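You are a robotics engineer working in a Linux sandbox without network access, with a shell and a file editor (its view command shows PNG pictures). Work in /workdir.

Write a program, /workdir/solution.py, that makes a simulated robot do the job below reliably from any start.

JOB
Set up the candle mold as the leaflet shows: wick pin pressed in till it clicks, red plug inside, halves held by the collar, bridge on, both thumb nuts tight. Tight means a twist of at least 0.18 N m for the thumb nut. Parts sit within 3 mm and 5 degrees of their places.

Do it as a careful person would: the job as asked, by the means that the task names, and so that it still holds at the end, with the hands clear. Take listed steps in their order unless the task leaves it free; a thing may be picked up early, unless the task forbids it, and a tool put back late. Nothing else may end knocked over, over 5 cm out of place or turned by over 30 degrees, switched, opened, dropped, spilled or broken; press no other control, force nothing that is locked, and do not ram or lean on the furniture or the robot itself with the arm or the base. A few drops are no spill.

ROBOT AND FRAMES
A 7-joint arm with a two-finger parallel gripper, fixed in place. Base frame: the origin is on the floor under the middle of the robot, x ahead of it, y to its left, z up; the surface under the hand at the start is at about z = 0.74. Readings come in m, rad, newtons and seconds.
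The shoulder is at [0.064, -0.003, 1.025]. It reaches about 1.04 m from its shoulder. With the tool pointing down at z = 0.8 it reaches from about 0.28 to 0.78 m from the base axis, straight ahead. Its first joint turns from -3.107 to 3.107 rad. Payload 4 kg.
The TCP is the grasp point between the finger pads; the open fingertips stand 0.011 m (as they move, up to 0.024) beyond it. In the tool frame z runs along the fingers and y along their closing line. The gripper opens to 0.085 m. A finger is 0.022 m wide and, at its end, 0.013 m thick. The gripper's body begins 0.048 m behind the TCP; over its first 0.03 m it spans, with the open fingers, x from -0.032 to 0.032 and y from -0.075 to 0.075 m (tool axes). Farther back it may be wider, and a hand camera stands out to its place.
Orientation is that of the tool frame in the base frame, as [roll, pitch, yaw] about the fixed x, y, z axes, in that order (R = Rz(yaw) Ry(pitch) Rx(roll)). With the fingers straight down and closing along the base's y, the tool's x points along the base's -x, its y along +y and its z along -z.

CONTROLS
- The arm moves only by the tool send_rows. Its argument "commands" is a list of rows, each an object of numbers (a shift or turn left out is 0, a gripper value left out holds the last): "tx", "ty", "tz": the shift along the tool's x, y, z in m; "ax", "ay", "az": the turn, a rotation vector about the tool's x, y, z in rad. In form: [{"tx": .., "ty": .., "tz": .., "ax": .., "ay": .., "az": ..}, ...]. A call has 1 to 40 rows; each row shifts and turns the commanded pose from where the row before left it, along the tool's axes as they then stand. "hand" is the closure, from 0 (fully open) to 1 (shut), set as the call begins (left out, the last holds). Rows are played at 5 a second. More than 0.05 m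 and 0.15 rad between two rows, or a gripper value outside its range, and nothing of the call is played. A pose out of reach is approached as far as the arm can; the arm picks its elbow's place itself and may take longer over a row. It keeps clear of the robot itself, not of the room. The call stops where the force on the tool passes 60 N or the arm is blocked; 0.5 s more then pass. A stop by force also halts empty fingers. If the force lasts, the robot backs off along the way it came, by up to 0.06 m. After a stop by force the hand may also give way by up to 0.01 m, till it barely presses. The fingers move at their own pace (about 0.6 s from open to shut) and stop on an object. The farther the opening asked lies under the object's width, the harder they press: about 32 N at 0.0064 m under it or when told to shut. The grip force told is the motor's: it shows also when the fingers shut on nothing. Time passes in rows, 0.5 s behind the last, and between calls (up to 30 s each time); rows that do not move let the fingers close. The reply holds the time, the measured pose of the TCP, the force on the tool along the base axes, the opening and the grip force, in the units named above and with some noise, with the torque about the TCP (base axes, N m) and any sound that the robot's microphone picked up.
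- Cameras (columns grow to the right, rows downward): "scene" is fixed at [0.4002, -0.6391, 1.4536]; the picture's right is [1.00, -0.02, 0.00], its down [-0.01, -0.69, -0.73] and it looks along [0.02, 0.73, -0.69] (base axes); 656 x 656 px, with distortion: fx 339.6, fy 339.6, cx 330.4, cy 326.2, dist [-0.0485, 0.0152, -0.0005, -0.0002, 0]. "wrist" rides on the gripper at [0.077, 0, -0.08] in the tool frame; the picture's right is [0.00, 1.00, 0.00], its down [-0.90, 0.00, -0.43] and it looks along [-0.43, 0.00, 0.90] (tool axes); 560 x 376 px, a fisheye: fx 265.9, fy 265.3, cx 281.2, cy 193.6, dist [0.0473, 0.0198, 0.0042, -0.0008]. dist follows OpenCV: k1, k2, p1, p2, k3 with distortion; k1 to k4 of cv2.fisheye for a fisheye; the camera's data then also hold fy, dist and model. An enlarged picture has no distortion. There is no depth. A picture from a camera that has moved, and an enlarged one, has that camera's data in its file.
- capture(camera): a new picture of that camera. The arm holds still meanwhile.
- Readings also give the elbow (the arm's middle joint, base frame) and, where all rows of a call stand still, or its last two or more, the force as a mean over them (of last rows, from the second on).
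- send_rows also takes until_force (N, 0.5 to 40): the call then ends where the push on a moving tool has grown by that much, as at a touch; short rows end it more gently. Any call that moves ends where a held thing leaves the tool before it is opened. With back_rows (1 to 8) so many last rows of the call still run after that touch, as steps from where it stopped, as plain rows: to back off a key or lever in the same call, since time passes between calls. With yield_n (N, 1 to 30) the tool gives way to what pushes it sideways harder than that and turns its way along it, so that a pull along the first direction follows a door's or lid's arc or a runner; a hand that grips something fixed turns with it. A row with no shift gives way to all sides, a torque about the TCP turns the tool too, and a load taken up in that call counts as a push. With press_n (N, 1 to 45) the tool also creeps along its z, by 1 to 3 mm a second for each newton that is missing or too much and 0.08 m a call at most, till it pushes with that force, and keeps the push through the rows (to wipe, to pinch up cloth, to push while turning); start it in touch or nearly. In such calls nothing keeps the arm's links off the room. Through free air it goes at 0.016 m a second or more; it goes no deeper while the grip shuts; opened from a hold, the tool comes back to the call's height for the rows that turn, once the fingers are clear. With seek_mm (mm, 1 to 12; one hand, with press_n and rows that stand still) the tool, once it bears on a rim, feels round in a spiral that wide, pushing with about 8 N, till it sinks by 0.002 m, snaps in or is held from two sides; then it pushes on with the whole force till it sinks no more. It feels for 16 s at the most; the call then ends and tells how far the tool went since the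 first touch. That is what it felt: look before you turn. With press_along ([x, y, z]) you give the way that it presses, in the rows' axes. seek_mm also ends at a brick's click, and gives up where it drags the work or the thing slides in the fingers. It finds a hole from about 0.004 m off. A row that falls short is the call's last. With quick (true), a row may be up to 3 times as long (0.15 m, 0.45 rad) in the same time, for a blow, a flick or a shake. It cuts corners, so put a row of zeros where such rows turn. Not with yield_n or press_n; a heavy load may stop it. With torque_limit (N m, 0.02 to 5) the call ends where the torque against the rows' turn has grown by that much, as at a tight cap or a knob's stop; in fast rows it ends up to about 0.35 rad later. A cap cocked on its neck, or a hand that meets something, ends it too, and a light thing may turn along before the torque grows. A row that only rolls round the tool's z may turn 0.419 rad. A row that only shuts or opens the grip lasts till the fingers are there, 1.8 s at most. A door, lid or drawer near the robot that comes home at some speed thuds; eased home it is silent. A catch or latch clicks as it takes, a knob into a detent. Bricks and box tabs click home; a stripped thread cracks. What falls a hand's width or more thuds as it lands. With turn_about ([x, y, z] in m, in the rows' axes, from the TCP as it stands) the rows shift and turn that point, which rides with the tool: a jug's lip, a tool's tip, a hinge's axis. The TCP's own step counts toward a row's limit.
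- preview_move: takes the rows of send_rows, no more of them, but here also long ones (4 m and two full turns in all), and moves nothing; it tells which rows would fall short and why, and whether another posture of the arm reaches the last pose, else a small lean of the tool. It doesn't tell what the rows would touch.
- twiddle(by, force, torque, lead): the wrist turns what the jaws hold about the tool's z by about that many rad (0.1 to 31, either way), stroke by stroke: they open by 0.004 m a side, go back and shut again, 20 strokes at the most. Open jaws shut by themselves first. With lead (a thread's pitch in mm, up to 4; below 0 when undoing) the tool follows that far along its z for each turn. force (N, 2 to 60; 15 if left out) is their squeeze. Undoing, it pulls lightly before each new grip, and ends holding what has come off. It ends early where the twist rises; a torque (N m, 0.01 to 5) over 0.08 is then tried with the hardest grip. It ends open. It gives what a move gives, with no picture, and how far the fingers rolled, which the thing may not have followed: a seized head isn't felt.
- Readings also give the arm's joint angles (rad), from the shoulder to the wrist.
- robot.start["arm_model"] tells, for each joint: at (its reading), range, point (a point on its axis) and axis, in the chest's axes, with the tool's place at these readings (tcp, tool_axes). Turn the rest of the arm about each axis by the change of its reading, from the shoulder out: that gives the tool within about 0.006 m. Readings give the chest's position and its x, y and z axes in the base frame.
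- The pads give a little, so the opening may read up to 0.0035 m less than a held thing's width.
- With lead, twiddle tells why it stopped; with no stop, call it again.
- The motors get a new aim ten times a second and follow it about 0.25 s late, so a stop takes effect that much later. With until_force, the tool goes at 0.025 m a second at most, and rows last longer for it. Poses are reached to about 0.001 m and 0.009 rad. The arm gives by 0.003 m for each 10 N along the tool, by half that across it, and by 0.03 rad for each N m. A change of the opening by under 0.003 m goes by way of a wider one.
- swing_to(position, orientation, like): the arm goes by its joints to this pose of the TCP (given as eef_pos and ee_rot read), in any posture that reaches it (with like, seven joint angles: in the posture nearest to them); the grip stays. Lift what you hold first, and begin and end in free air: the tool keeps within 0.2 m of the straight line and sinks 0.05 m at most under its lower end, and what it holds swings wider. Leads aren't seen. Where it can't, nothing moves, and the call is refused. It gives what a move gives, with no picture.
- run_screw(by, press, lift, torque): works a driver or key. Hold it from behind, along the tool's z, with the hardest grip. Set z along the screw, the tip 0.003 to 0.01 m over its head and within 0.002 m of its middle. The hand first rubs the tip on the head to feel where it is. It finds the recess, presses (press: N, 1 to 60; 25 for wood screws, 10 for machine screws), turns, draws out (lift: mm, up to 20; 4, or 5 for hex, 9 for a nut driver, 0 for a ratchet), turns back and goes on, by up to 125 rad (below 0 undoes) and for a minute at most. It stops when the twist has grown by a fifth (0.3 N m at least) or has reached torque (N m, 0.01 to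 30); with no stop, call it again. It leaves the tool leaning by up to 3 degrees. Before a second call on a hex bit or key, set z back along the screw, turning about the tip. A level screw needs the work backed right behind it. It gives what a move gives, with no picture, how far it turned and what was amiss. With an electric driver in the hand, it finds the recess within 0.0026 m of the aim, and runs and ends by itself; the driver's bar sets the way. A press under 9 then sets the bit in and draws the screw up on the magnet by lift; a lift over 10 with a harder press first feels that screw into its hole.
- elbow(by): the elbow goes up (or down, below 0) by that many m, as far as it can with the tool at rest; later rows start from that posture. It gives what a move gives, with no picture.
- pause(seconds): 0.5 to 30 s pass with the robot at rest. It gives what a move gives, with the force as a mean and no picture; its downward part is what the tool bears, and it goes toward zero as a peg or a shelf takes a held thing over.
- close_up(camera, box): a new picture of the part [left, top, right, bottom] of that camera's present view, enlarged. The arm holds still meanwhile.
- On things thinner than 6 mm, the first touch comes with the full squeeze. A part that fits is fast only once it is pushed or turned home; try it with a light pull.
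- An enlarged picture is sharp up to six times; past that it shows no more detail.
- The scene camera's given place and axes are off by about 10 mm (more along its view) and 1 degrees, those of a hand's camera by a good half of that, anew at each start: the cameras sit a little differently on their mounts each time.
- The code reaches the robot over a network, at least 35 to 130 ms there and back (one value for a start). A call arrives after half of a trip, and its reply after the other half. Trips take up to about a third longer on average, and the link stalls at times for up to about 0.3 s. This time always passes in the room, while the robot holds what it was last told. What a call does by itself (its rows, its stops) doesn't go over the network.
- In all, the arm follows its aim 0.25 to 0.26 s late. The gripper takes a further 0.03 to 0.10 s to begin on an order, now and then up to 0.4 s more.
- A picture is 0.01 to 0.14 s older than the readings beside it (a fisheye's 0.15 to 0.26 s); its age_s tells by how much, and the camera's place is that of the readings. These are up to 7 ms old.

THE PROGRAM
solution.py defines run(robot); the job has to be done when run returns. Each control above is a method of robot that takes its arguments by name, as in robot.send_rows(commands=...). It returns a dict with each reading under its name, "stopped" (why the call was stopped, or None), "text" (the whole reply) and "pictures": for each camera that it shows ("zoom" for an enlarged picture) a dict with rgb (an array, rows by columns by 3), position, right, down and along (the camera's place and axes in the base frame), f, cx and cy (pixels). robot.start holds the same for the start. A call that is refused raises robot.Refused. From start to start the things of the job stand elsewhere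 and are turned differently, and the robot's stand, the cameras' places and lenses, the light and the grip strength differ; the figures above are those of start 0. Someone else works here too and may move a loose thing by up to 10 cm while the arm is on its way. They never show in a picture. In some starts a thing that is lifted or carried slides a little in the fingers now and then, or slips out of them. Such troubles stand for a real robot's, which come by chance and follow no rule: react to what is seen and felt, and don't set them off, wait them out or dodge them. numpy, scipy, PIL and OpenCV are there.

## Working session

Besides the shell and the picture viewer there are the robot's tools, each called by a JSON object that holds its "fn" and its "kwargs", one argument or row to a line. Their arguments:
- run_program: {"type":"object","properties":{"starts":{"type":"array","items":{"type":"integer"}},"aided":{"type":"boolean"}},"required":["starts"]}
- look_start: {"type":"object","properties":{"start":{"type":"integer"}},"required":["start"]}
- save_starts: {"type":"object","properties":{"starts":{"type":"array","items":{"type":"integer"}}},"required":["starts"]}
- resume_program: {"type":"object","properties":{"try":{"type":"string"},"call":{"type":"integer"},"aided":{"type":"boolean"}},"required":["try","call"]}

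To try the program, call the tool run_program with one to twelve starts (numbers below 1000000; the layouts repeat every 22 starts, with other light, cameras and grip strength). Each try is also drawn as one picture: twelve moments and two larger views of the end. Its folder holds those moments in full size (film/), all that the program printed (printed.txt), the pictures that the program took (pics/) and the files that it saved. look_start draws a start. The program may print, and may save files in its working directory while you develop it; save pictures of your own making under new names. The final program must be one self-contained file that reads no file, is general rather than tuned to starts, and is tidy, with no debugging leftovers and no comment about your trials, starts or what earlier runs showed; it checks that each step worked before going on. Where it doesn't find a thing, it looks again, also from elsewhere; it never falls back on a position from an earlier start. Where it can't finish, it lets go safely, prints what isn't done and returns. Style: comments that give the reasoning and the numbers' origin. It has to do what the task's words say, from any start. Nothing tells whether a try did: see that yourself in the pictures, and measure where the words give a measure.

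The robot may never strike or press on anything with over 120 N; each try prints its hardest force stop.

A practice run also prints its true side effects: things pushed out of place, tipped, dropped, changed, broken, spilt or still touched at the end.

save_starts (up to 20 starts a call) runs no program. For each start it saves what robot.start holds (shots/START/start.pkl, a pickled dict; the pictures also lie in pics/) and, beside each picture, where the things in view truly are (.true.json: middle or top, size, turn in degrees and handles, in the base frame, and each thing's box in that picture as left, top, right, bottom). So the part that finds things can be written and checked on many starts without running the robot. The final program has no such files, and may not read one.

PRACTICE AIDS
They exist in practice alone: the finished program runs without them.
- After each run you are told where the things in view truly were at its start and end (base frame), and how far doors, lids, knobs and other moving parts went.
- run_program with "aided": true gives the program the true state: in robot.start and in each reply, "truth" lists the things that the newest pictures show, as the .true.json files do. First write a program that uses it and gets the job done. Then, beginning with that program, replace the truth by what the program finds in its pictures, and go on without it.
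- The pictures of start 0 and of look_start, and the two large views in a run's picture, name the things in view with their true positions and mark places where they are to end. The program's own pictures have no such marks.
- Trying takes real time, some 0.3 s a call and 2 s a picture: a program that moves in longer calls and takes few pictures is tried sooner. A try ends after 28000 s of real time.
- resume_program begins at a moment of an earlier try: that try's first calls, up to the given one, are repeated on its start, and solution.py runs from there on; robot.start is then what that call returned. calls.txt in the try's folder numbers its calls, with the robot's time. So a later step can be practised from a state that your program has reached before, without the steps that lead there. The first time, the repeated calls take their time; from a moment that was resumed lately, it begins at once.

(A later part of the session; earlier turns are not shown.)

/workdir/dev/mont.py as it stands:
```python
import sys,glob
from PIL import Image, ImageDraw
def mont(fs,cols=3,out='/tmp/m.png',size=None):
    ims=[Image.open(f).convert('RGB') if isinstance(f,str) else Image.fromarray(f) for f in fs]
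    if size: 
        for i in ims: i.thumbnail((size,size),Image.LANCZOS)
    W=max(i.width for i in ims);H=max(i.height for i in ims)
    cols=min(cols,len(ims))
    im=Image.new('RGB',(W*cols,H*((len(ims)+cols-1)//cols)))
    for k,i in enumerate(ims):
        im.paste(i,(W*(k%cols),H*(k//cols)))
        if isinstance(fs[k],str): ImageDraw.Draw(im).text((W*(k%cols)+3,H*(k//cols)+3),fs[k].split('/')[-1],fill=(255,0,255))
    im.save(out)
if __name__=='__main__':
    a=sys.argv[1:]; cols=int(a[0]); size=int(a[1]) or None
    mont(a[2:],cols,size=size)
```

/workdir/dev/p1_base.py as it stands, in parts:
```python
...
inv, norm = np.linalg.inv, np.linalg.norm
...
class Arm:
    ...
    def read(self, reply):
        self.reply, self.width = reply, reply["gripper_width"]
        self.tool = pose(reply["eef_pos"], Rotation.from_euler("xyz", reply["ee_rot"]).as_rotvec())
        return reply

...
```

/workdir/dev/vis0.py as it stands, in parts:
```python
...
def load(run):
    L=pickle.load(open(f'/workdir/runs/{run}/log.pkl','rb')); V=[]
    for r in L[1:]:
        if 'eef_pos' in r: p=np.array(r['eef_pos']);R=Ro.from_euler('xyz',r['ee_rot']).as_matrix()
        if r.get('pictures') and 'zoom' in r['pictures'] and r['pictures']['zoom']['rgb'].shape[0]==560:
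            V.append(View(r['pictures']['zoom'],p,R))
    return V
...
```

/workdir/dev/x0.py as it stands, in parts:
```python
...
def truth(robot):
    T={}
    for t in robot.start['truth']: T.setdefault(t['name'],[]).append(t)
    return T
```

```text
truly, at the end (base frame, m): mold plug middle [0.554, 0.361, 0.749], turned -60.0 degrees; mold half middle [0.615, 0.448, 0.78], turned 77.0 degrees; mold half middle [0.632, 0.366, 0.78], turned -143.0 degrees; mold collar middle [0.585, 0.12, 0.749], turned -78.0 degrees; wick bridge middle [0.726, 0.013, 0.746], turned 117.0 degrees; wick pin middle [0.759, 0.456, 0.804], turned 180.0 degrees; thumb nut middle [0.548, -0.07, 0.748], turned -64.0 degrees; thumb nut middle [0.696, -0.103, 0.748], turned -56.0 degrees; clay bowl bead middle [0.72, -0.185, 0.751], turned -70.0 degrees; clay wheel bead middle [0.63, -0.185, 0.748], turned -70.0 degrees; clay bird middle [0.785, -0.23, 0.763], turned -90.0 degrees; clay barrel bead middle [0.71, -0.27, 0.749], turned -70.0 degrees; clay ball bead middle [0.63, -0.27, 0.755], turned -70.0 degrees; totem foot middle [0.68, -0.4, 0.761], turned -90.0 degrees; mold foot middle [0.69, 0.22, 0.799], turned -90.0 degrees; leaflet middle [0.989, -0.4, 0.873], turned -90.0 degrees
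None [-0.7  0.6 -0.2] [ 0.48  0.92 -0.  ] [-0.26  0.15 -0.58  1.75  0.13  0.92 -0.12]
None [-0.4 -0.4 -0.6] [ 0.62  1.08 -1.85] [ 0.03  0.81 -0.22  1.13 -0.18  1.06 -1.96]
None [ 0.4  0.5 -0.5] [ 0.69  1.48 -1.21] [ 0.28  1.   -0.22  0.66  0.18  1.49 -1.28]
None [-0.2 -0.6 -0.3] [ 0.49  0.42 -0.  ] [ 0.04  0.6  -0.45  1.7   0.58  0.48 -0.49]
None [0.4 0.5 0.5] [0.69 1.48 1.21] [ 0.12  1.08 -0.78  0.65  0.68  1.57  0.97]
None [-1.   0.3 -0.3] [0.62 1.08 1.85] [ 0.19  0.93 -0.81  1.12  1.    1.33  1.52]
None [ 1.1 -0.4 -0.6] [ 0.58  0.85 -0.  ] [ 0.35  0.69 -0.64  1.32  0.54  0.93 -0.36]
None [-1.8  1.4  0.4] [0.58 0.85 0.  ] [ 0.02  0.66 -0.57  1.34  0.48  0.91 -0.33]
None [-0.6 -2.4 -3. ] [ 0.58  0.85 -0.  ] [-0.31  0.65 -0.49  1.34  0.4   0.88 -0.28]
None [2.6 2.1 1.5] [ 0.39  0.6  -0.  ] [-0.54  0.18 -0.63  2.04  0.22  0.62 -0.22]
None [-3.7  1.2  0.5] [ 0.39  0.6  -0.  ] [-0.34  0.19 -0.79  2.05  0.28  0.63 -0.28]
None [ 1.2 -2.6 -1.6] [0.39 0.6  0.  ] [-0.11  0.22 -0.89  2.05  0.32  0.63 -0.3 ]
None [0.4 1.7 3.2] [ 0.68  1.17 -0.  ] [ 0.48  1.03 -0.62  0.79  0.58  1.24 -0.24]
None [ 0.9 -0.8  1. ] [0.64 1.26 0.8 ] [ 0.32  0.97 -0.8   1.02  0.64  1.38  0.45]
None [-0.4 -0.2 -0.3] [0.73 1.69 1.5 ] [ 0.62  1.2  -0.67  0.32  0.91  1.74  1.4 ]
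None [-0.4 -0.4  0.2] [0.7  1.09 2.18] [ 0.59  1.15 -0.69  0.61  1.12  1.24  2.01]
None [ 0.5  1.  -0.7] [0.7  1.49 0.8 ] [ 0.39  1.15 -0.81  0.57  0.72  1.58  0.58]
None [-2.  -1.2  0. ] [0.57 1.09 0.8 ] [-0.22  0.83 -0.86  1.38  0.64  1.22  0.33]
None [0.7 0.3 0.9] [0.69 1.44 0.8 ] [-0.18  1.09 -0.73  0.68  0.63  1.52  0.56]
None [-0.3  1.  -0.7] [0.53 1.   0.8 ] [-0.62  0.73 -0.82  1.55  0.57  1.12  0.33]
None [-0.4 -0.7 -1.2] [0.67 1.36 0.8 ] [-0.41  1.03 -0.74  0.84  0.62  1.44  0.51]

start 32: the program ran to its end; ended at 76 s after 42 calls; force stops 0; side effects: none; picture: runs/018_start32/film.png
truly, at the start (base frame, m): mold plug middle [0.533, 0.234, 0.749], turned 18.0 degrees; mold half middle [0.732, 0.092, 0.78], turned -15.0 degrees; mold half middle [0.628, 0.368, 0.78], turned -146.0 degrees; mold collar middle [0.461, 0.112, 0.749], turned 109.0 degrees; wick bridge middle [0.73, -0.074, 0.746], turned -175.0 degrees; wick pin middle [0.709, 0.356, 0.804], turned 180.0 degrees; thumb nut middle [0.578, -0.117, 0.748], turned 39.0 degrees; thumb nut middle [0.633, -0.128, 0.748], turned -132.0 degrees; clay ball bead middle [0.58, -0.37, 0.755], turned -70.0 degrees; clay wheel bead middle [0.58, -0.285, 0.748], turned -70.0 degrees; clay bowl bead middle [0.67, -0.285, 0.751], turned -70.0 degrees; clay barrel bead middle [0.66, -0.37, 0.749], turned -70.0 degrees; totem foot middle [0.63, -0.5, 0.761], turned -90.0 degrees; clay bird middle [0.735, -0.33, 0.763], turned -90.0 degrees
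truly, at the end (base frame, m): mold plug middle [0.533, 0.234, 0.749], turned 18.0 degrees; mold half middle [0.732, 0.092, 0.78], turned -15.0 degrees; mold half middle [0.628, 0.368, 0.78], turned -146.0 degrees; mold collar middle [0.461, 0.112, 0.749], turned 109.0 degrees; wick bridge middle [0.73, -0.074, 0.746], turned -175.0 degrees; wick pin middle [0.709, 0.356, 0.804], turned 180.0 degrees; thumb nut middle [0.578, -0.117, 0.748], turned 39.0 degrees; thumb nut middle [0.633, -0.128, 0.748], turned -132.0 degrees; clay wheel bead middle [0.58, -0.285, 0.748], turned -70.0 degrees; clay bowl bead middle [0.67, -0.285, 0.751], turned -70.0 degrees; mold foot middle [0.64, 0.12, 0.799], turned -90.0 degrees; clay ball bead middle [0.58, -0.37, 0.755], turned -70.0 degrees; clay bird middle [0.735, -0.33, 0.763], turned -90.0 degrees; clay barrel bead middle [0.66, -0.37, 0.749], turned -70.0 degrees; totem foot middle [0.63, -0.5, 0.761], turned -90.0 degrees
None [ 1.  -0.1  0.3] [ 0.48  0.92 -0.  ] [ 0.    0.13 -0.28  1.75  0.06  0.92 -0.05]
None [-0.8  1.1 -1.3] [ 0.55  0.94 -1.75] [ 0.01  0.63  0.05  1.47 -0.44  0.95 -1.72]
None [-1.1  0.4  0.4] [ 0.62  1.25 -1.22] [ 0.2   0.76 -0.03  1.12  0.02  1.26 -1.22]
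None [ 0.6 -0.2 -0.5] [ 0.42  0.31 -0.  ] [ 0.    0.44 -0.27  1.96  0.4   0.31 -0.36]
None [ 0.5 -0.4 -0.3] [0.62 1.25 1.22] [-0.13  0.88 -0.73  1.11  0.55  1.34  0.88]
None [-0.4 -0.7 -0.3] [0.55 0.94 1.75] [-0.01  0.78 -0.8   1.45  0.96  1.2   1.39]
None [0.5 0.5 0.7] [ 0.58  0.85 -0.  ] [ 0.28  0.66 -0.53  1.33  0.44  0.91 -0.3 ]
None [ 0.2 -1.  -0.2] [ 0.58  0.85 -0.  ] [-0.05  0.65 -0.45  1.32  0.37  0.9  -0.25]
None [-1.8 -0.3 -0.1] [ 0.58  0.85 -0.  ] [-0.38  0.62 -0.37  1.35  0.3   0.87 -0.22]
None [0.6 0.4 1.5] [ 0.39  0.6  -0.  ] [-0.55  0.15 -0.48  2.05  0.15  0.61 -0.15]
None [-2.7  1.2 -1.1] [ 0.39  0.6  -0.  ] [-0.33  0.17 -0.61  2.06  0.19  0.61 -0.18]
None [ 1.3 -0.1  1. ] [0.39 0.6  0.  ] [-0.15  0.19 -0.78  2.04  0.26  0.62 -0.25]
None [ 0.3 -0.9 -1.5] [0.7  1.48 0.8 ] [ 0.41  1.12 -0.68  0.59  0.6   1.55  0.6 ]
None [-0.6 -0.1 -0.2] [0.73 1.69 1.49] [ 0.57  1.19 -0.56  0.32  0.81  1.73  1.4 ]
None [0.  0.3 0.6] [0.61 0.83 1.97] [ 0.41  0.9  -0.65  1.18  1.11  1.07  1.71]
None [ 0.   0.  -0.3] [0.56 1.07 0.8 ] [ 0.12  0.73 -0.6   1.41  0.42  1.13  0.48]
None [-0.4  0.3  0. ] [0.46 0.89 0.8 ] [-0.14  0.5  -0.59  1.82  0.34  0.92  0.47]
None [-0.1 -0.6 -0.2] [0.7  1.49 0.8 ] [ 0.02  1.08 -0.46  0.59  0.4   1.52  0.66]
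None [-0.5  0.8 -0.4] [0.7  1.47 0.8 ] [-0.22  1.06 -0.41  0.64  0.36  1.48  0.67]
None [0.5 0.2 0.8] [0.62 1.19 0.8 ] [-0.43  0.83 -0.45  1.15  0.34  1.24  0.58]
None [ 0.2 -0.7  0.7] [0.56 1.07 0.8 ] [-0.49  0.7  -0.46  1.4   0.32  1.12  0.56]

start 33: the program ran to its end; ended at 79 s after 42 calls; force stops 0; side effects: none; picture: runs/018_start33/film.png
truly, at the start (base frame, m): mold plug middle [0.427, 0.203, 0.749], turned 29.0 degrees; mold half middle [0.673, 0.33, 0.78], turned 106.0 degrees; mold half middle [0.747, 0.174, 0.78], turned 92.0 degrees; mold collar middle [0.485, 0.089, 0.749], turned 15.0 degrees; wick bridge middle [0.746, 0.042, 0.746], turned -68.0 degrees; wick pin middle [0.708, 0.406, 0.804], turned -180.0 degrees; thumb nut middle [0.642, 0.028, 0.748], turned -138.0 degrees; thumb nut middle [0.559, 0.0, 0.748], turned -66.0 degrees; clay ball bead middle [0.58, -0.32, 0.755], turned -70.0 degrees; clay wheel bead middle [0.58, -0.235, 0.748], turned -70.0 degrees; clay barrel bead middle [0.66, -0.32, 0.749], turned -70.0 degrees; clay bowl bead middle [0.67, -0.235, 0.751], turned -70.0 degrees; totem foot middle [0.63, -0.45, 0.761], turned -90.0 degrees; clay bird middle [0.735, -0.279, 0.763], turned -90.0 degrees; clay block bead middle [0.58, -0.58, 0.75], turned -70.0 degrees
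truly, at the end (base frame, m): mold plug middle [0.427, 0.203, 0.749], turned 29.0 degrees; mold half middle [0.673, 0.33, 0.78], turned 106.0 degrees; mold half middle [0.747, 0.174, 0.78], turned 92.0 degrees; mold collar middle [0.485, 0.089, 0.749], turned 15.0 degrees; wick bridge middle [0.746, 0.042, 0.746], turned -68.0 degrees; wick pin middle [0.708, 0.406, 0.804], turned -180.0 degrees; thumb nut middle [0.642, 0.028, 0.748], turned -138.0 degrees; thumb nut middle [0.559, 0.0, 0.748], turned -66.0 degrees; mold foot middle [0.64, 0.17, 0.799], turned -90.0 degrees; clay wheel bead middle [0.58, -0.235, 0.748], turned -70.0 degrees; clay bowl bead middle [0.67, -0.235, 0.751], turned -70.0 degrees; clay ball bead middle [0.58, -0.32, 0.755], turned -70.0 degrees; clay bird middle [0.735, -0.279, 0.763], turned -90.0 degrees; clay barrel bead middle [0.66, -0.32, 0.749], turned -70.0 degrees; leaflet middle [0.932, 0.153, 0.873], turned -96.0 degrees
None [-0.3 -0.4 -0.6] [ 0.48  0.92 -0.  ] [ 0.05  0.13 -0.23  1.75  0.04  0.92 -0.04]
None [ 0.1  0.7 -0.1] [ 0.56  0.96 -1.77] [ 0.1   0.65  0.07  1.42 -0.44  0.97 -1.72]
None [-0.2 -0.4  0.9] [ 0.63  1.28 -1.22] [ 0.3   0.79  0.01  1.07 -0.02  1.28 -1.21]
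None [ 0.3  0.2 -0.1] [ 0.43  0.33 -0.  ] [ 0.09  0.46 -0.27  1.91  0.37  0.36 -0.34]
None [-0.6  0.3 -0.5] [0.63 1.28 1.22] [-0.01  0.88 -0.67  1.05  0.52  1.36  0.91]
None [ 0.4 -0.8  1. ] [0.56 0.96 1.77] [ 0.1   0.78 -0.74  1.4   0.92  1.19  1.43]
None [-0.2  0.8  0.1] [0.58 0.85 0.  ] [ 0.37  0.65 -0.51  1.34  0.42  0.9  -0.29]
None [-0.9 -1.5 -0.4] [ 0.58  0.85 -0.  ] [ 0.05  0.63 -0.4   1.35  0.34  0.87 -0.23]
None [-0.1  0.6 -0.1] [ 0.58  0.85 -0.  ] [-0.26  0.62 -0.32  1.34  0.26  0.87 -0.19]
None [-0.5  0.4  1.5] [ 0.39  0.6  -0.  ] [-0.43  0.15 -0.43  2.05  0.13  0.61 -0.12]
None [-0.3  0.1  1. ] [ 0.39  0.6  -0.  ] [-0.22  0.16 -0.56  2.05  0.16  0.61 -0.15]
None [ 0.1 -0.6 -2.1] [ 0.39  0.6  -0.  ] [-0.01  0.19 -0.73  2.05  0.26  0.62 -0.26]
None [-0.9  1.2  0.3] [0.73 1.69 1.49] [ 0.62  1.2  -0.6   0.31  0.86  1.74  1.41]
None [-0.3  1.3  0.7] [0.63 0.88 2.02] [ 0.48  0.96 -0.67  1.06  1.12  1.12  1.77]
None [-0.2 -0.7  1.2] [0.46 0.89 0.8 ] [ 0.05  0.52 -0.65  1.8   0.38  0.95  0.44]
None [ 0.4  0.4 -1.4] [0.72 1.6  0.8 ] [ 0.42  1.18 -0.5   0.37  0.46  1.63  0.71]
None [-0.7 -0.8 -0.5] [ 0.67  1.15 -0.  ] [ 0.11  0.97 -0.39  0.84  0.36  1.17 -0.17]
None [0.5 0.6 0.1] [0.47 0.91 0.8 ] [-0.24  0.55 -0.65  1.76  0.39  0.97  0.43]
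None [-0.7  0.5 -0.7] [0.71 1.54 0.8 ] [-0.04  1.12 -0.5   0.51  0.45  1.56  0.67]
None [0.6 0.  1. ] [0.61 1.18 0.8 ] [-0.22  0.84 -0.57  1.17  0.44  1.25  0.52]
None [-0.3  0.3 -0.4] [0.53 1.01 0.8 ] [-0.35  0.66 -0.58  1.53  0.4   1.07  0.48]

start 35: the program ran to its end; ended at 76 s after 42 calls; force stops 0; side effects: none; picture: runs/018_start35/film.png
truly, at the start (base frame, m): mold plug middle [0.457, 0.172, 0.749], turned 102.0 degrees; mold half middle [0.741, 0.134, 0.78], turned 29.0 degrees; mold half middle [0.437, 0.353, 0.78], turned 70.0 degrees; mold collar middle [0.44, -0.01, 0.749], turned 173.0 degrees; wick bridge middle [0.707, -0.053, 0.746], turned 0.0 degrees; wick pin middle [0.709, 0.356, 0.804], turned 180.0 degrees; thumb nut middle [0.423, -0.118, 0.748], turned -15.0 degrees; thumb nut middle [0.716, -0.135, 0.748], turned -100.0 degrees
truly, at the end (base frame, m): mold plug middle [0.457, 0.172, 0.749], turned 102.0 degrees; mold half middle [0.741, 0.134, 0.78], turned 29.0 degrees; mold collar middle [0.44, -0.01, 0.749], turned 173.0 degrees; wick bridge middle [0.707, -0.053, 0.746], turned 0.0 degrees; wick pin middle [0.709, 0.356, 0.804], turned 180.0 degrees; thumb nut middle [0.423, -0.118, 0.748], turned -15.0 degrees; thumb nut middle [0.716, -0.135, 0.748], turned -100.0 degrees; clay wheel bead middle [0.58, -0.285, 0.748], turned -70.0 degrees; clay ball bead middle [0.58, -0.37, 0.755], turned -70.0 degrees; clay bowl bead middle [0.67, -0.285, 0.751], turned -70.0 degrees; mold foot middle [0.64, 0.12, 0.799], turned -90.0 degrees; clay barrel bead middle [0.66, -0.37, 0.749], turned -70.0 degrees; clay bird middle [0.735, -0.33, 0.763], turned -90.0 degrees
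None [ 0.3 -0.1 -0.5] [ 0.48  0.92 -0.  ] [ 0.73  0.12  0.55  1.77 -0.1   0.92  0.11]
None [ 1.1 -0.8  0.2] [ 0.55  0.94 -1.75] [ 0.4   0.72  0.76  1.48 -0.9   1.18 -1.41]
None [-1.5 -0.6  1.4] [ 0.62  1.25 -1.22] [ 0.54  0.81  0.68  1.16 -0.5   1.32 -0.89]
None [0.5 0.9 0.2] [ 0.42  0.31 -0.  ] [ 0.4   0.42  0.26  1.96 -0.32  0.34  0.3 ]
None [ 0.3 -0.1  0.4] [0.62 1.25 1.22] [ 0.18  0.76 -0.01  1.13  0.01  1.25  1.21]
None [-0.8  1.8 -1.4] [0.55 0.94 1.75] [ 0.37  0.64 -0.1   1.47  0.47  0.96  1.69]
None [ 0.7 -2.6  0.6] [ 0.58  0.85 -0.  ] [ 0.65  0.59  0.16  1.35 -0.14  0.86  0.12]
None [-3.  -0.8 -0. ] [ 0.58  0.85 -0.  ] [ 0.36  0.59  0.28  1.37 -0.22  0.86  0.16]
None [ 1.3  0.7 -0.1] [ 0.58  0.85 -0.  ] [ 0.04  0.61  0.35  1.35 -0.28  0.87  0.2 ]
None [-0.4 -1.2  5.4] [ 0.39  0.6  -0.  ] [ 0.22  0.11  0.4   2.07 -0.1   0.62  0.12]
None [ 2.3  0.8 -4. ] [ 0.39  0.6  -0.  ] [ 0.4   0.14  0.23  2.07 -0.06  0.6   0.06]
None [-2.7 -0.3 -2.5] [0.39 0.6  0.  ] [ 0.59  0.12  0.06  2.08 -0.02  0.59  0.02]
None [1.6 1.1 2.9] [0.55 1.04 0.8 ] [ 0.68  0.63 -0.12  1.45  0.08  1.07  0.75]
None [-0.1 -0.8 -0.9] [0.73 1.69 1.49] [ 0.63  1.16 -0.07  0.32  0.37  1.7   1.47]
None [-0.9  1.9  1.1] [0.61 0.83 1.97] [ 0.65  0.81 -0.13  1.2   0.69  0.87  1.9 ]
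None [ 0.2 -1.8  0.3] [0.47 0.91 0.8 ] [ 0.44  0.45  0.05  1.78 -0.03  0.91  0.84]
None [ 1.1  1.4 -1.3] [0.72 1.58 0.8 ] [ 0.22  1.13  0.12  0.42 -0.11  1.6   0.83]
None [-3.1  0.1 -1.3] [0.42 0.84 0.8 ] [ 0.12  0.35  0.19  1.96 -0.08  0.83  0.88]
None [1.7 2.  0.4] [0.67 1.37 0.8 ] [-0.01  0.95  0.19  0.82 -0.16  1.39  0.88]
None [ 0.6 -1.1 -0.1] [0.69 1.45 0.8 ] [-0.15  1.02  0.21  0.67 -0.18  1.46  0.87]
None [ 1.2 -1.2  2.8] [0.42 0.84 0.8 ] [-0.12  0.36  0.26  1.94 -0.13  0.86  0.93]

start 36: the program ran to its end; ended at 75 s after 42 calls; force stops 0; side effects: none; picture: runs/018_start36/film.png
truly, at the start (base frame, m): mold plug middle [0.549, 0.318, 0.749], turned 18.0 degrees; mold half middle [0.761, 0.139, 0.78], turned 108.0 degrees; mold half middle [0.591, 0.388, 0.78], turned -180.0 degrees; mold collar middle [0.529, -0.029, 0.749], turned -42.0 degrees; wick bridge middle [0.754, -0.023, 0.746], turned -64.0 degrees; wick pin middle [0.709, 0.406, 0.804], turned 180.0 degrees; thumb nut middle [0.628, 0.01, 0.748], turned 133.0 degrees; thumb nut middle [0.761, -0.144, 0.748], turned 128.0 degrees; mold foot middle [0.64, 0.17, 0.799], turned -90.0 degrees
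truly, at the end (base frame, m): mold plug middle [0.549, 0.318, 0.749], turned 18.0 degrees; mold half middle [0.761, 0.139, 0.78], turned 108.0 degrees; mold half middle [0.591, 0.388, 0.78], turned -180.0 degrees; mold collar middle [0.529, -0.029, 0.749], turned -42.0 degrees; wick bridge middle [0.754, -0.023, 0.746], turned -64.0 degrees; wick pin middle [0.709, 0.406, 0.804], turned 180.0 degrees; thumb nut middle [0.628, 0.01, 0.748], turned 133.0 degrees; thumb nut middle [0.761, -0.144, 0.748], turned 128.0 degrees; clay bird middle [0.735, -0.28, 0.763], turned -90.0 degrees; clay bowl bead middle [0.67, -0.235, 0.751], turned -70.0 degrees; clay barrel bead middle [0.66, -0.32, 0.749], turned -70.0 degrees; clay wheel bead middle [0.58, -0.235, 0.748], turned -70.0 degrees; leaflet middle [0.915, 0.075, 0.873], turned -90.0 degrees; clay ball bead middle [0.58, -0.32, 0.755], turned -70.0 degrees; leaflet middle [0.939, -0.45, 0.873], turned -90.0 degrees; totem foot middle [0.63, -0.45, 0.761], turned -90.0 degrees
None [-1.1 -0.4 -0.1] [ 0.48  0.92 -0.  ] [ 0.72  0.11  0.54  1.78 -0.1   0.92  0.1 ]
None [ 0.5 -0.7 -0.6] [ 0.56  0.96 -1.77] [ 0.48  0.74  0.75  1.44 -0.89  1.19 -1.43]
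None [-0.3  0.9  1.3] [ 0.63  1.28 -1.22] [ 0.58  0.84  0.65  1.08 -0.48  1.36 -0.92]
None [ 0.6 -1.6 -0.2] [ 0.43  0.33 -0.  ] [ 0.45  0.44  0.23  1.93 -0.32  0.34  0.29]
None [-0.7  1.  -1. ] [0.63 1.28 1.22] [ 0.26  0.79 -0.03  1.07  0.02  1.27  1.21]
None [0.3 0.5 0.8] [0.56 0.96 1.77] [ 0.44  0.66 -0.11  1.4   0.47  0.99  1.71]
None [ 0.1 -0.9 -0. ] [0.58 0.85 0.  ] [ 0.74  0.59  0.15  1.35 -0.13  0.86  0.1 ]
None [-2.4 -1.7  0.8] [ 0.58  0.85 -0.  ] [ 0.43  0.59  0.26  1.37 -0.22  0.85  0.16]
None [1.5 0.3 1.2] [ 0.58  0.85 -0.  ] [ 0.11  0.6   0.33  1.35 -0.27  0.87  0.19]
None [ 1.7  3.1 -1.5] [ 0.39  0.6  -0.  ] [ 0.3   0.13  0.39  2.07 -0.1   0.61  0.09]
None [-2.3  1.4 -1.6] [ 0.39  0.6  -0.  ] [ 0.48  0.12  0.22  2.08 -0.05  0.59  0.05]
None [ 1.  -1.5  1.7] [ 0.39  0.6  -0.  ] [ 0.65  0.12  0.05  2.06 -0.02  0.61  0.04]
None [-0.1 -1.  -0.4] [0.68 1.4  0.8 ] [ 0.61  0.97 -0.05  0.78  0.04  1.39  0.78]
None [-0.6  0.6  1.5] [0.61 1.18 0.8 ] [ 0.55  0.77 -0.05  1.19  0.04  1.19  0.77]
None [ 0.8  0.3 -0.6] [0.73 1.69 1.49] [ 0.69  1.17 -0.04  0.3   0.33  1.7   1.5 ]
None [-0.1 -0.3  0.8] [0.63 0.89 2.03] [ 0.72  0.87 -0.09  1.07  0.62  0.91  1.97]
None [2.3 1.5 0.4] [ 0.68  1.17 -0.  ] [0.2  0.97 0.   0.79 0.   1.18 0.  ]
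None [ 0.1 -1.2  0.3] [0.6  1.15 0.8 ] [-0.07  0.74 -0.16  1.25  0.11  1.16  0.72]
None [0.3 1.2 0.9] [0.72 1.58 0.8 ] [-0.06  1.13 -0.12  0.44  0.11  1.58  0.78]
None [-1.2  0.6 -0.1] [0.5  0.96 0.8 ] [-0.17  0.54 -0.16  1.64  0.1   0.97  0.72]
None [ 1.3 -0.4  0.6] [ 0.68  1.17 -0.  ] [-0.17  0.96  0.1   0.81 -0.09  1.17  0.04]

start 37: the program ran to its end; ended at 73 s after 42 calls; force stops 0; side effects: none; picture: runs/018_start37/film.png
truly, at the start (base frame, m): mold plug middle [0.464, 0.254, 0.749], turned -57.0 degrees; mold half middle [0.586, 0.405, 0.78], turned 98.0 degrees; mold half middle [0.655, 0.239, 0.78], turned 84.0 degrees; mold collar middle [0.563, 0.025, 0.749], turned -16.0 degrees; wick bridge middle [0.742, -0.028, 0.746], turned 175.0 degrees; wick pin middle [0.759, 0.356, 0.804], turned 180.0 degrees; thumb nut middle [0.531, -0.07, 0.748], turned 159.0 degrees; thumb nut middle [0.634, -0.073, 0.748], turned 83.0 degrees; mold foot middle [0.69, 0.12, 0.799], turned -90.0 degrees
truly, at the end (base frame, m): mold plug middle [0.464, 0.254, 0.749], turned -57.0 degrees; mold half middle [0.586, 0.405, 0.78], turned 98.0 degrees; mold half middle [0.655, 0.239, 0.78], turned 84.0 degrees; mold collar middle [0.563, 0.025, 0.749], turned -16.0 degrees; wick bridge middle [0.742, -0.028, 0.746], turned 175.0 degrees; wick pin middle [0.759, 0.356, 0.804], turned 180.0 degrees; thumb nut middle [0.531, -0.07, 0.748], turned 159.0 degrees; thumb nut middle [0.634, -0.073, 0.748], turned 83.0 degrees; clay wheel bead middle [0.63, -0.285, 0.748], turned -70.0 degrees; mold foot middle [0.69, 0.12, 0.799], turned -90.0 degrees; clay bowl bead middle [0.72, -0.285, 0.751], turned -70.0 degrees; clay ball bead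 middle [0.63, -0.37, 0.755], turned -70.0 degrees; clay barrel bead middle [0.71, -0.37, 0.749], turned -70.0 degrees; clay bird middle [0.785, -0.33, 0.763], turned -90.0 degrees
None [ 0.7  0.2 -0.5] [ 0.48  0.92 -0.  ] [ 0.11  0.12 -0.16  1.75  0.03  0.92 -0.02]
None [-3.2  0.1 -0.6] [ 0.6   1.03 -1.82] [ 0.08  0.73  0.18  1.28 -0.51  1.06 -1.73]
None [1.9 0.9 1.4] [ 0.67  1.39 -1.21] [ 0.25  0.9   0.13  0.84 -0.11  1.41 -1.16]
None [ 0.4 -2.3 -1.7] [ 0.46  0.38 -0.  ] [ 0.06  0.52 -0.16  1.81  0.22  0.38 -0.18]
None [ 0.2  1.2 -0.3] [0.67 1.39 1.21] [-0.    0.96 -0.51  0.83  0.42  1.44  1.01]
None [-0.7 -0.9  2.5] [0.6  1.03 1.82] [ 0.1   0.81 -0.58  1.25  0.82  1.18  1.55]
None [ 0.8  0.6 -2.1] [0.58 0.85 0.  ] [ 0.35  0.63 -0.35  1.34  0.29  0.87 -0.2 ]
None [-1.1  0.3  0.9] [0.58 0.85 0.  ] [ 0.05  0.61 -0.25  1.34  0.21  0.87 -0.15]
None [ 3.  -0.7  1.6] [ 0.58  0.85 -0.  ] [-0.28  0.61 -0.18  1.32  0.14  0.87 -0.09]
None [-1.7 -0.4 -1.2] [ 0.39  0.6  -0.  ] [-0.35  0.13 -0.22  2.07  0.06  0.59 -0.06]
None [-0.1 -1.3  1.3] [ 0.39  0.6  -0.  ] [-0.15  0.14 -0.36  2.05  0.09  0.61 -0.08]
None [-0.   2.5 -1.5] [ 0.39  0.6  -0.  ] [ 0.09  0.16 -0.5   2.05  0.16  0.61 -0.16]
None [ 0.1  1.1 -1.9] [0.69 1.43 0.8 ] [ 0.49  1.05 -0.57  0.71  0.49  1.47  0.6 ]
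None [ 0.3 -2.3  0.3] [0.51 0.98 0.8 ] [ 0.16  0.63 -0.64  1.61  0.43  1.04  0.43]
None [-2.1  1.7  0.9] [0.73 1.69 1.5 ] [ 0.54  1.18 -0.52  0.33  0.78  1.72  1.41]
None [-0.3  0.6  1.2] [0.65 0.93 2.07] [ 0.44  0.99 -0.58  0.95  1.04  1.11  1.85]
None [ 2.1 -1.   0. ] [0.67 1.34 0.8 ] [ 0.17  1.   -0.61  0.85  0.51  1.42  0.56]
None [-3.2 -0.7 -0.8] [0.54 1.02 0.8 ] [-0.32  0.67 -0.61  1.52  0.42  1.08  0.46]
None [1.2 3.7 1.1] [0.71 1.51 0.8 ] [-0.15  1.11 -0.49  0.53  0.44  1.56  0.66]
None [ 0.2 -2.2 -0.8] [0.61 1.17 0.8 ] [-0.39  0.83 -0.55  1.2   0.43  1.23  0.52]
None [ 0.1  0.  -0.1] [0.51 0.97 0.8 ] [-0.52  0.62 -0.58  1.61  0.37  1.02  0.48]
```

```bash
cd /workdir; ls runs | tail -14
```

```text
017_start4
017_start7
018_start22
018_start24
018_start25
018_start27
018_start28
018_start30
018_start31
018_start32
018_start33
018_start35
018_start36
018_start37
```

```bash
cd /workdir/dev; cat > t2.py <<'EOF'
import pickle,glob
for d in sorted(glob.glob('../runs/01[78]_*')):
    L=pickle.load(open(d+'/log.pkl','rb'))
    print(d[8:],[r['joint angles'][:3] for n,k,r in L if 'joint angles' in r][:3], L[0][2]['eef_pos'])
EOF
python3 t2.py
```

```text
017_start1 [[-0.506, 0.482, -1.091], [-0.168, 0.141, -0.476], [0.222, 0.796, -0.173]] [0.4756, 0.0811, 1.0489]
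017_start12 [[-0.443, 0.606, -0.963], [-0.119, 0.136, -0.412], [-0.187, 0.609, 0.014]] [0.5337, 0.052, 1.0082]
017_start4 [[0.792, 0.253, -0.049], [0.6, 0.108, 0.4], [0.255, 0.911, 0.656]] [0.3406, 0.3086, 1.0885]
017_start7 [[0.19, 0.52, 0.777], [0.316, 0.113, 0.073], [0.253, 0.667, 0.33]] [0.5215, -0.1369, 0.9946]
018_start22 [[0.515, 0.469, -0.211], [0.485, 0.108, 0.271], [0.335, 0.801, 0.557]] [0.4546, 0.2978, 1.0314]
018_start24 [[-2.429, -0.738, -1.51], [-2.168, -0.188, -2.21], [-2.56, -0.864, -2.176]] [0.4718, -0.0447, 1.036]
018_start25 [[2.121, -0.789, 1.405], [2.459, -0.171, 2.122], [2.913, -0.888, 2.419]] [0.4585, -0.0387, 1.0454]
018_start27 [[0.272, 0.265, -0.45], [0.262, 0.115, 0.019], [0.215, 0.768, 0.312]] [0.3955, 0.2344, 1.0867]
018_start28 [[0.042, 0.485, 0.719], [0.26, 0.115, 0.012], [0.028, 0.621, 0.363]] [0.5084, -0.1851, 1.0373]
018_start30 [[-0.037, 0.223, 0.438], [0.086, 0.12, -0.178], [0.0, 0.712, 0.187]] [0.4356, -0.1468, 1.0836]
018_start31 [[-0.635, 0.428, -1.293], [-0.258, 0.148, -0.583], [0.033, 0.812, -0.216]] [0.4374, 0.0856, 1.0919]
018_start32 [[-0.426, 0.459, 0.429], [0.0, 0.127, -0.281], [0.007, 0.632, 0.051]] [0.446, -0.3104, 1.0677]
018_start33 [[-0.302, 0.424, 0.476], [0.047, 0.126, -0.227], [0.101, 0.654, 0.066]] [0.4491, -0.2696, 1.0322]
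018_start35 [[1.014, 0.215, -0.031], [0.73, 0.117, 0.55], [0.405, 0.721, 0.757]] [0.2613, 0.3441, 1.0716]
018_start36 [[0.888, 0.297, -0.031], [0.724, 0.112, 0.543], [0.48, 0.742, 0.747]] [0.3172, 0.3332, 1.0183]
018_start37 [[0.019, 0.56, -0.677], [0.106, 0.12, -0.157], [0.077, 0.731, 0.182]] [0.5048, 0.2012, 0.9905]
```

```bash
cd /workdir/dev; cat > data.py <<'EOF'
import pickle,glob,cv2,numpy as np
from scipy.spatial.transform import Rotation
from mont import mont
np.set_printoptions(precision=4,suppress=True,linewidth=220)
RUNS=sorted(glob.glob('/workdir/runs/01[78]_*'))
def load(d,ns):
    """list of (tag, View, truth)"""
    L=pickle.load(open(d+'/log.pkl','rb')); out=[]; truth={}
    for i,(n,k,r) in enumerate(L):
        if 'eef_pos' in r: T=ns['pose'](r['eef_pos'],Rotation.from_euler('xyz',r['ee_rot']).as_rotvec())
        for t in r.get('truth',[]) or []:
            if not any(u['name']==t['name'] and np.linalg.norm(np.subtract(u['centre'],t['centre']))<0.004 for u in truth.values()): truth[len(truth)]=t
        if n in('capture','close_up'):
            p=dict(list(r['pictures'].values())[0]); p['rgb']=cv2.imdecode(p['rgb'],1)
            v=ns['View'](p,T); v.raw=p['rgb']; v.call=i; v.tag=L[i+1][1][0] if i+1<len(L) and L[i+1][0]=='note' else None
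            out.append(v)
    return out,list(truth.values())
EOF
cat > t3.py <<'EOF'
from data import *
exec(open('p1_base.py').read())
ims=[]
for d in (RUNS[1],RUNS[2],RUNS[9]):
    V,T=load(d,globals()); ims+=[v.raw for v in V if v.tag=='survey']
mont(ims,3)
EOF
python3 t3.py
```

```text
(no output)
```

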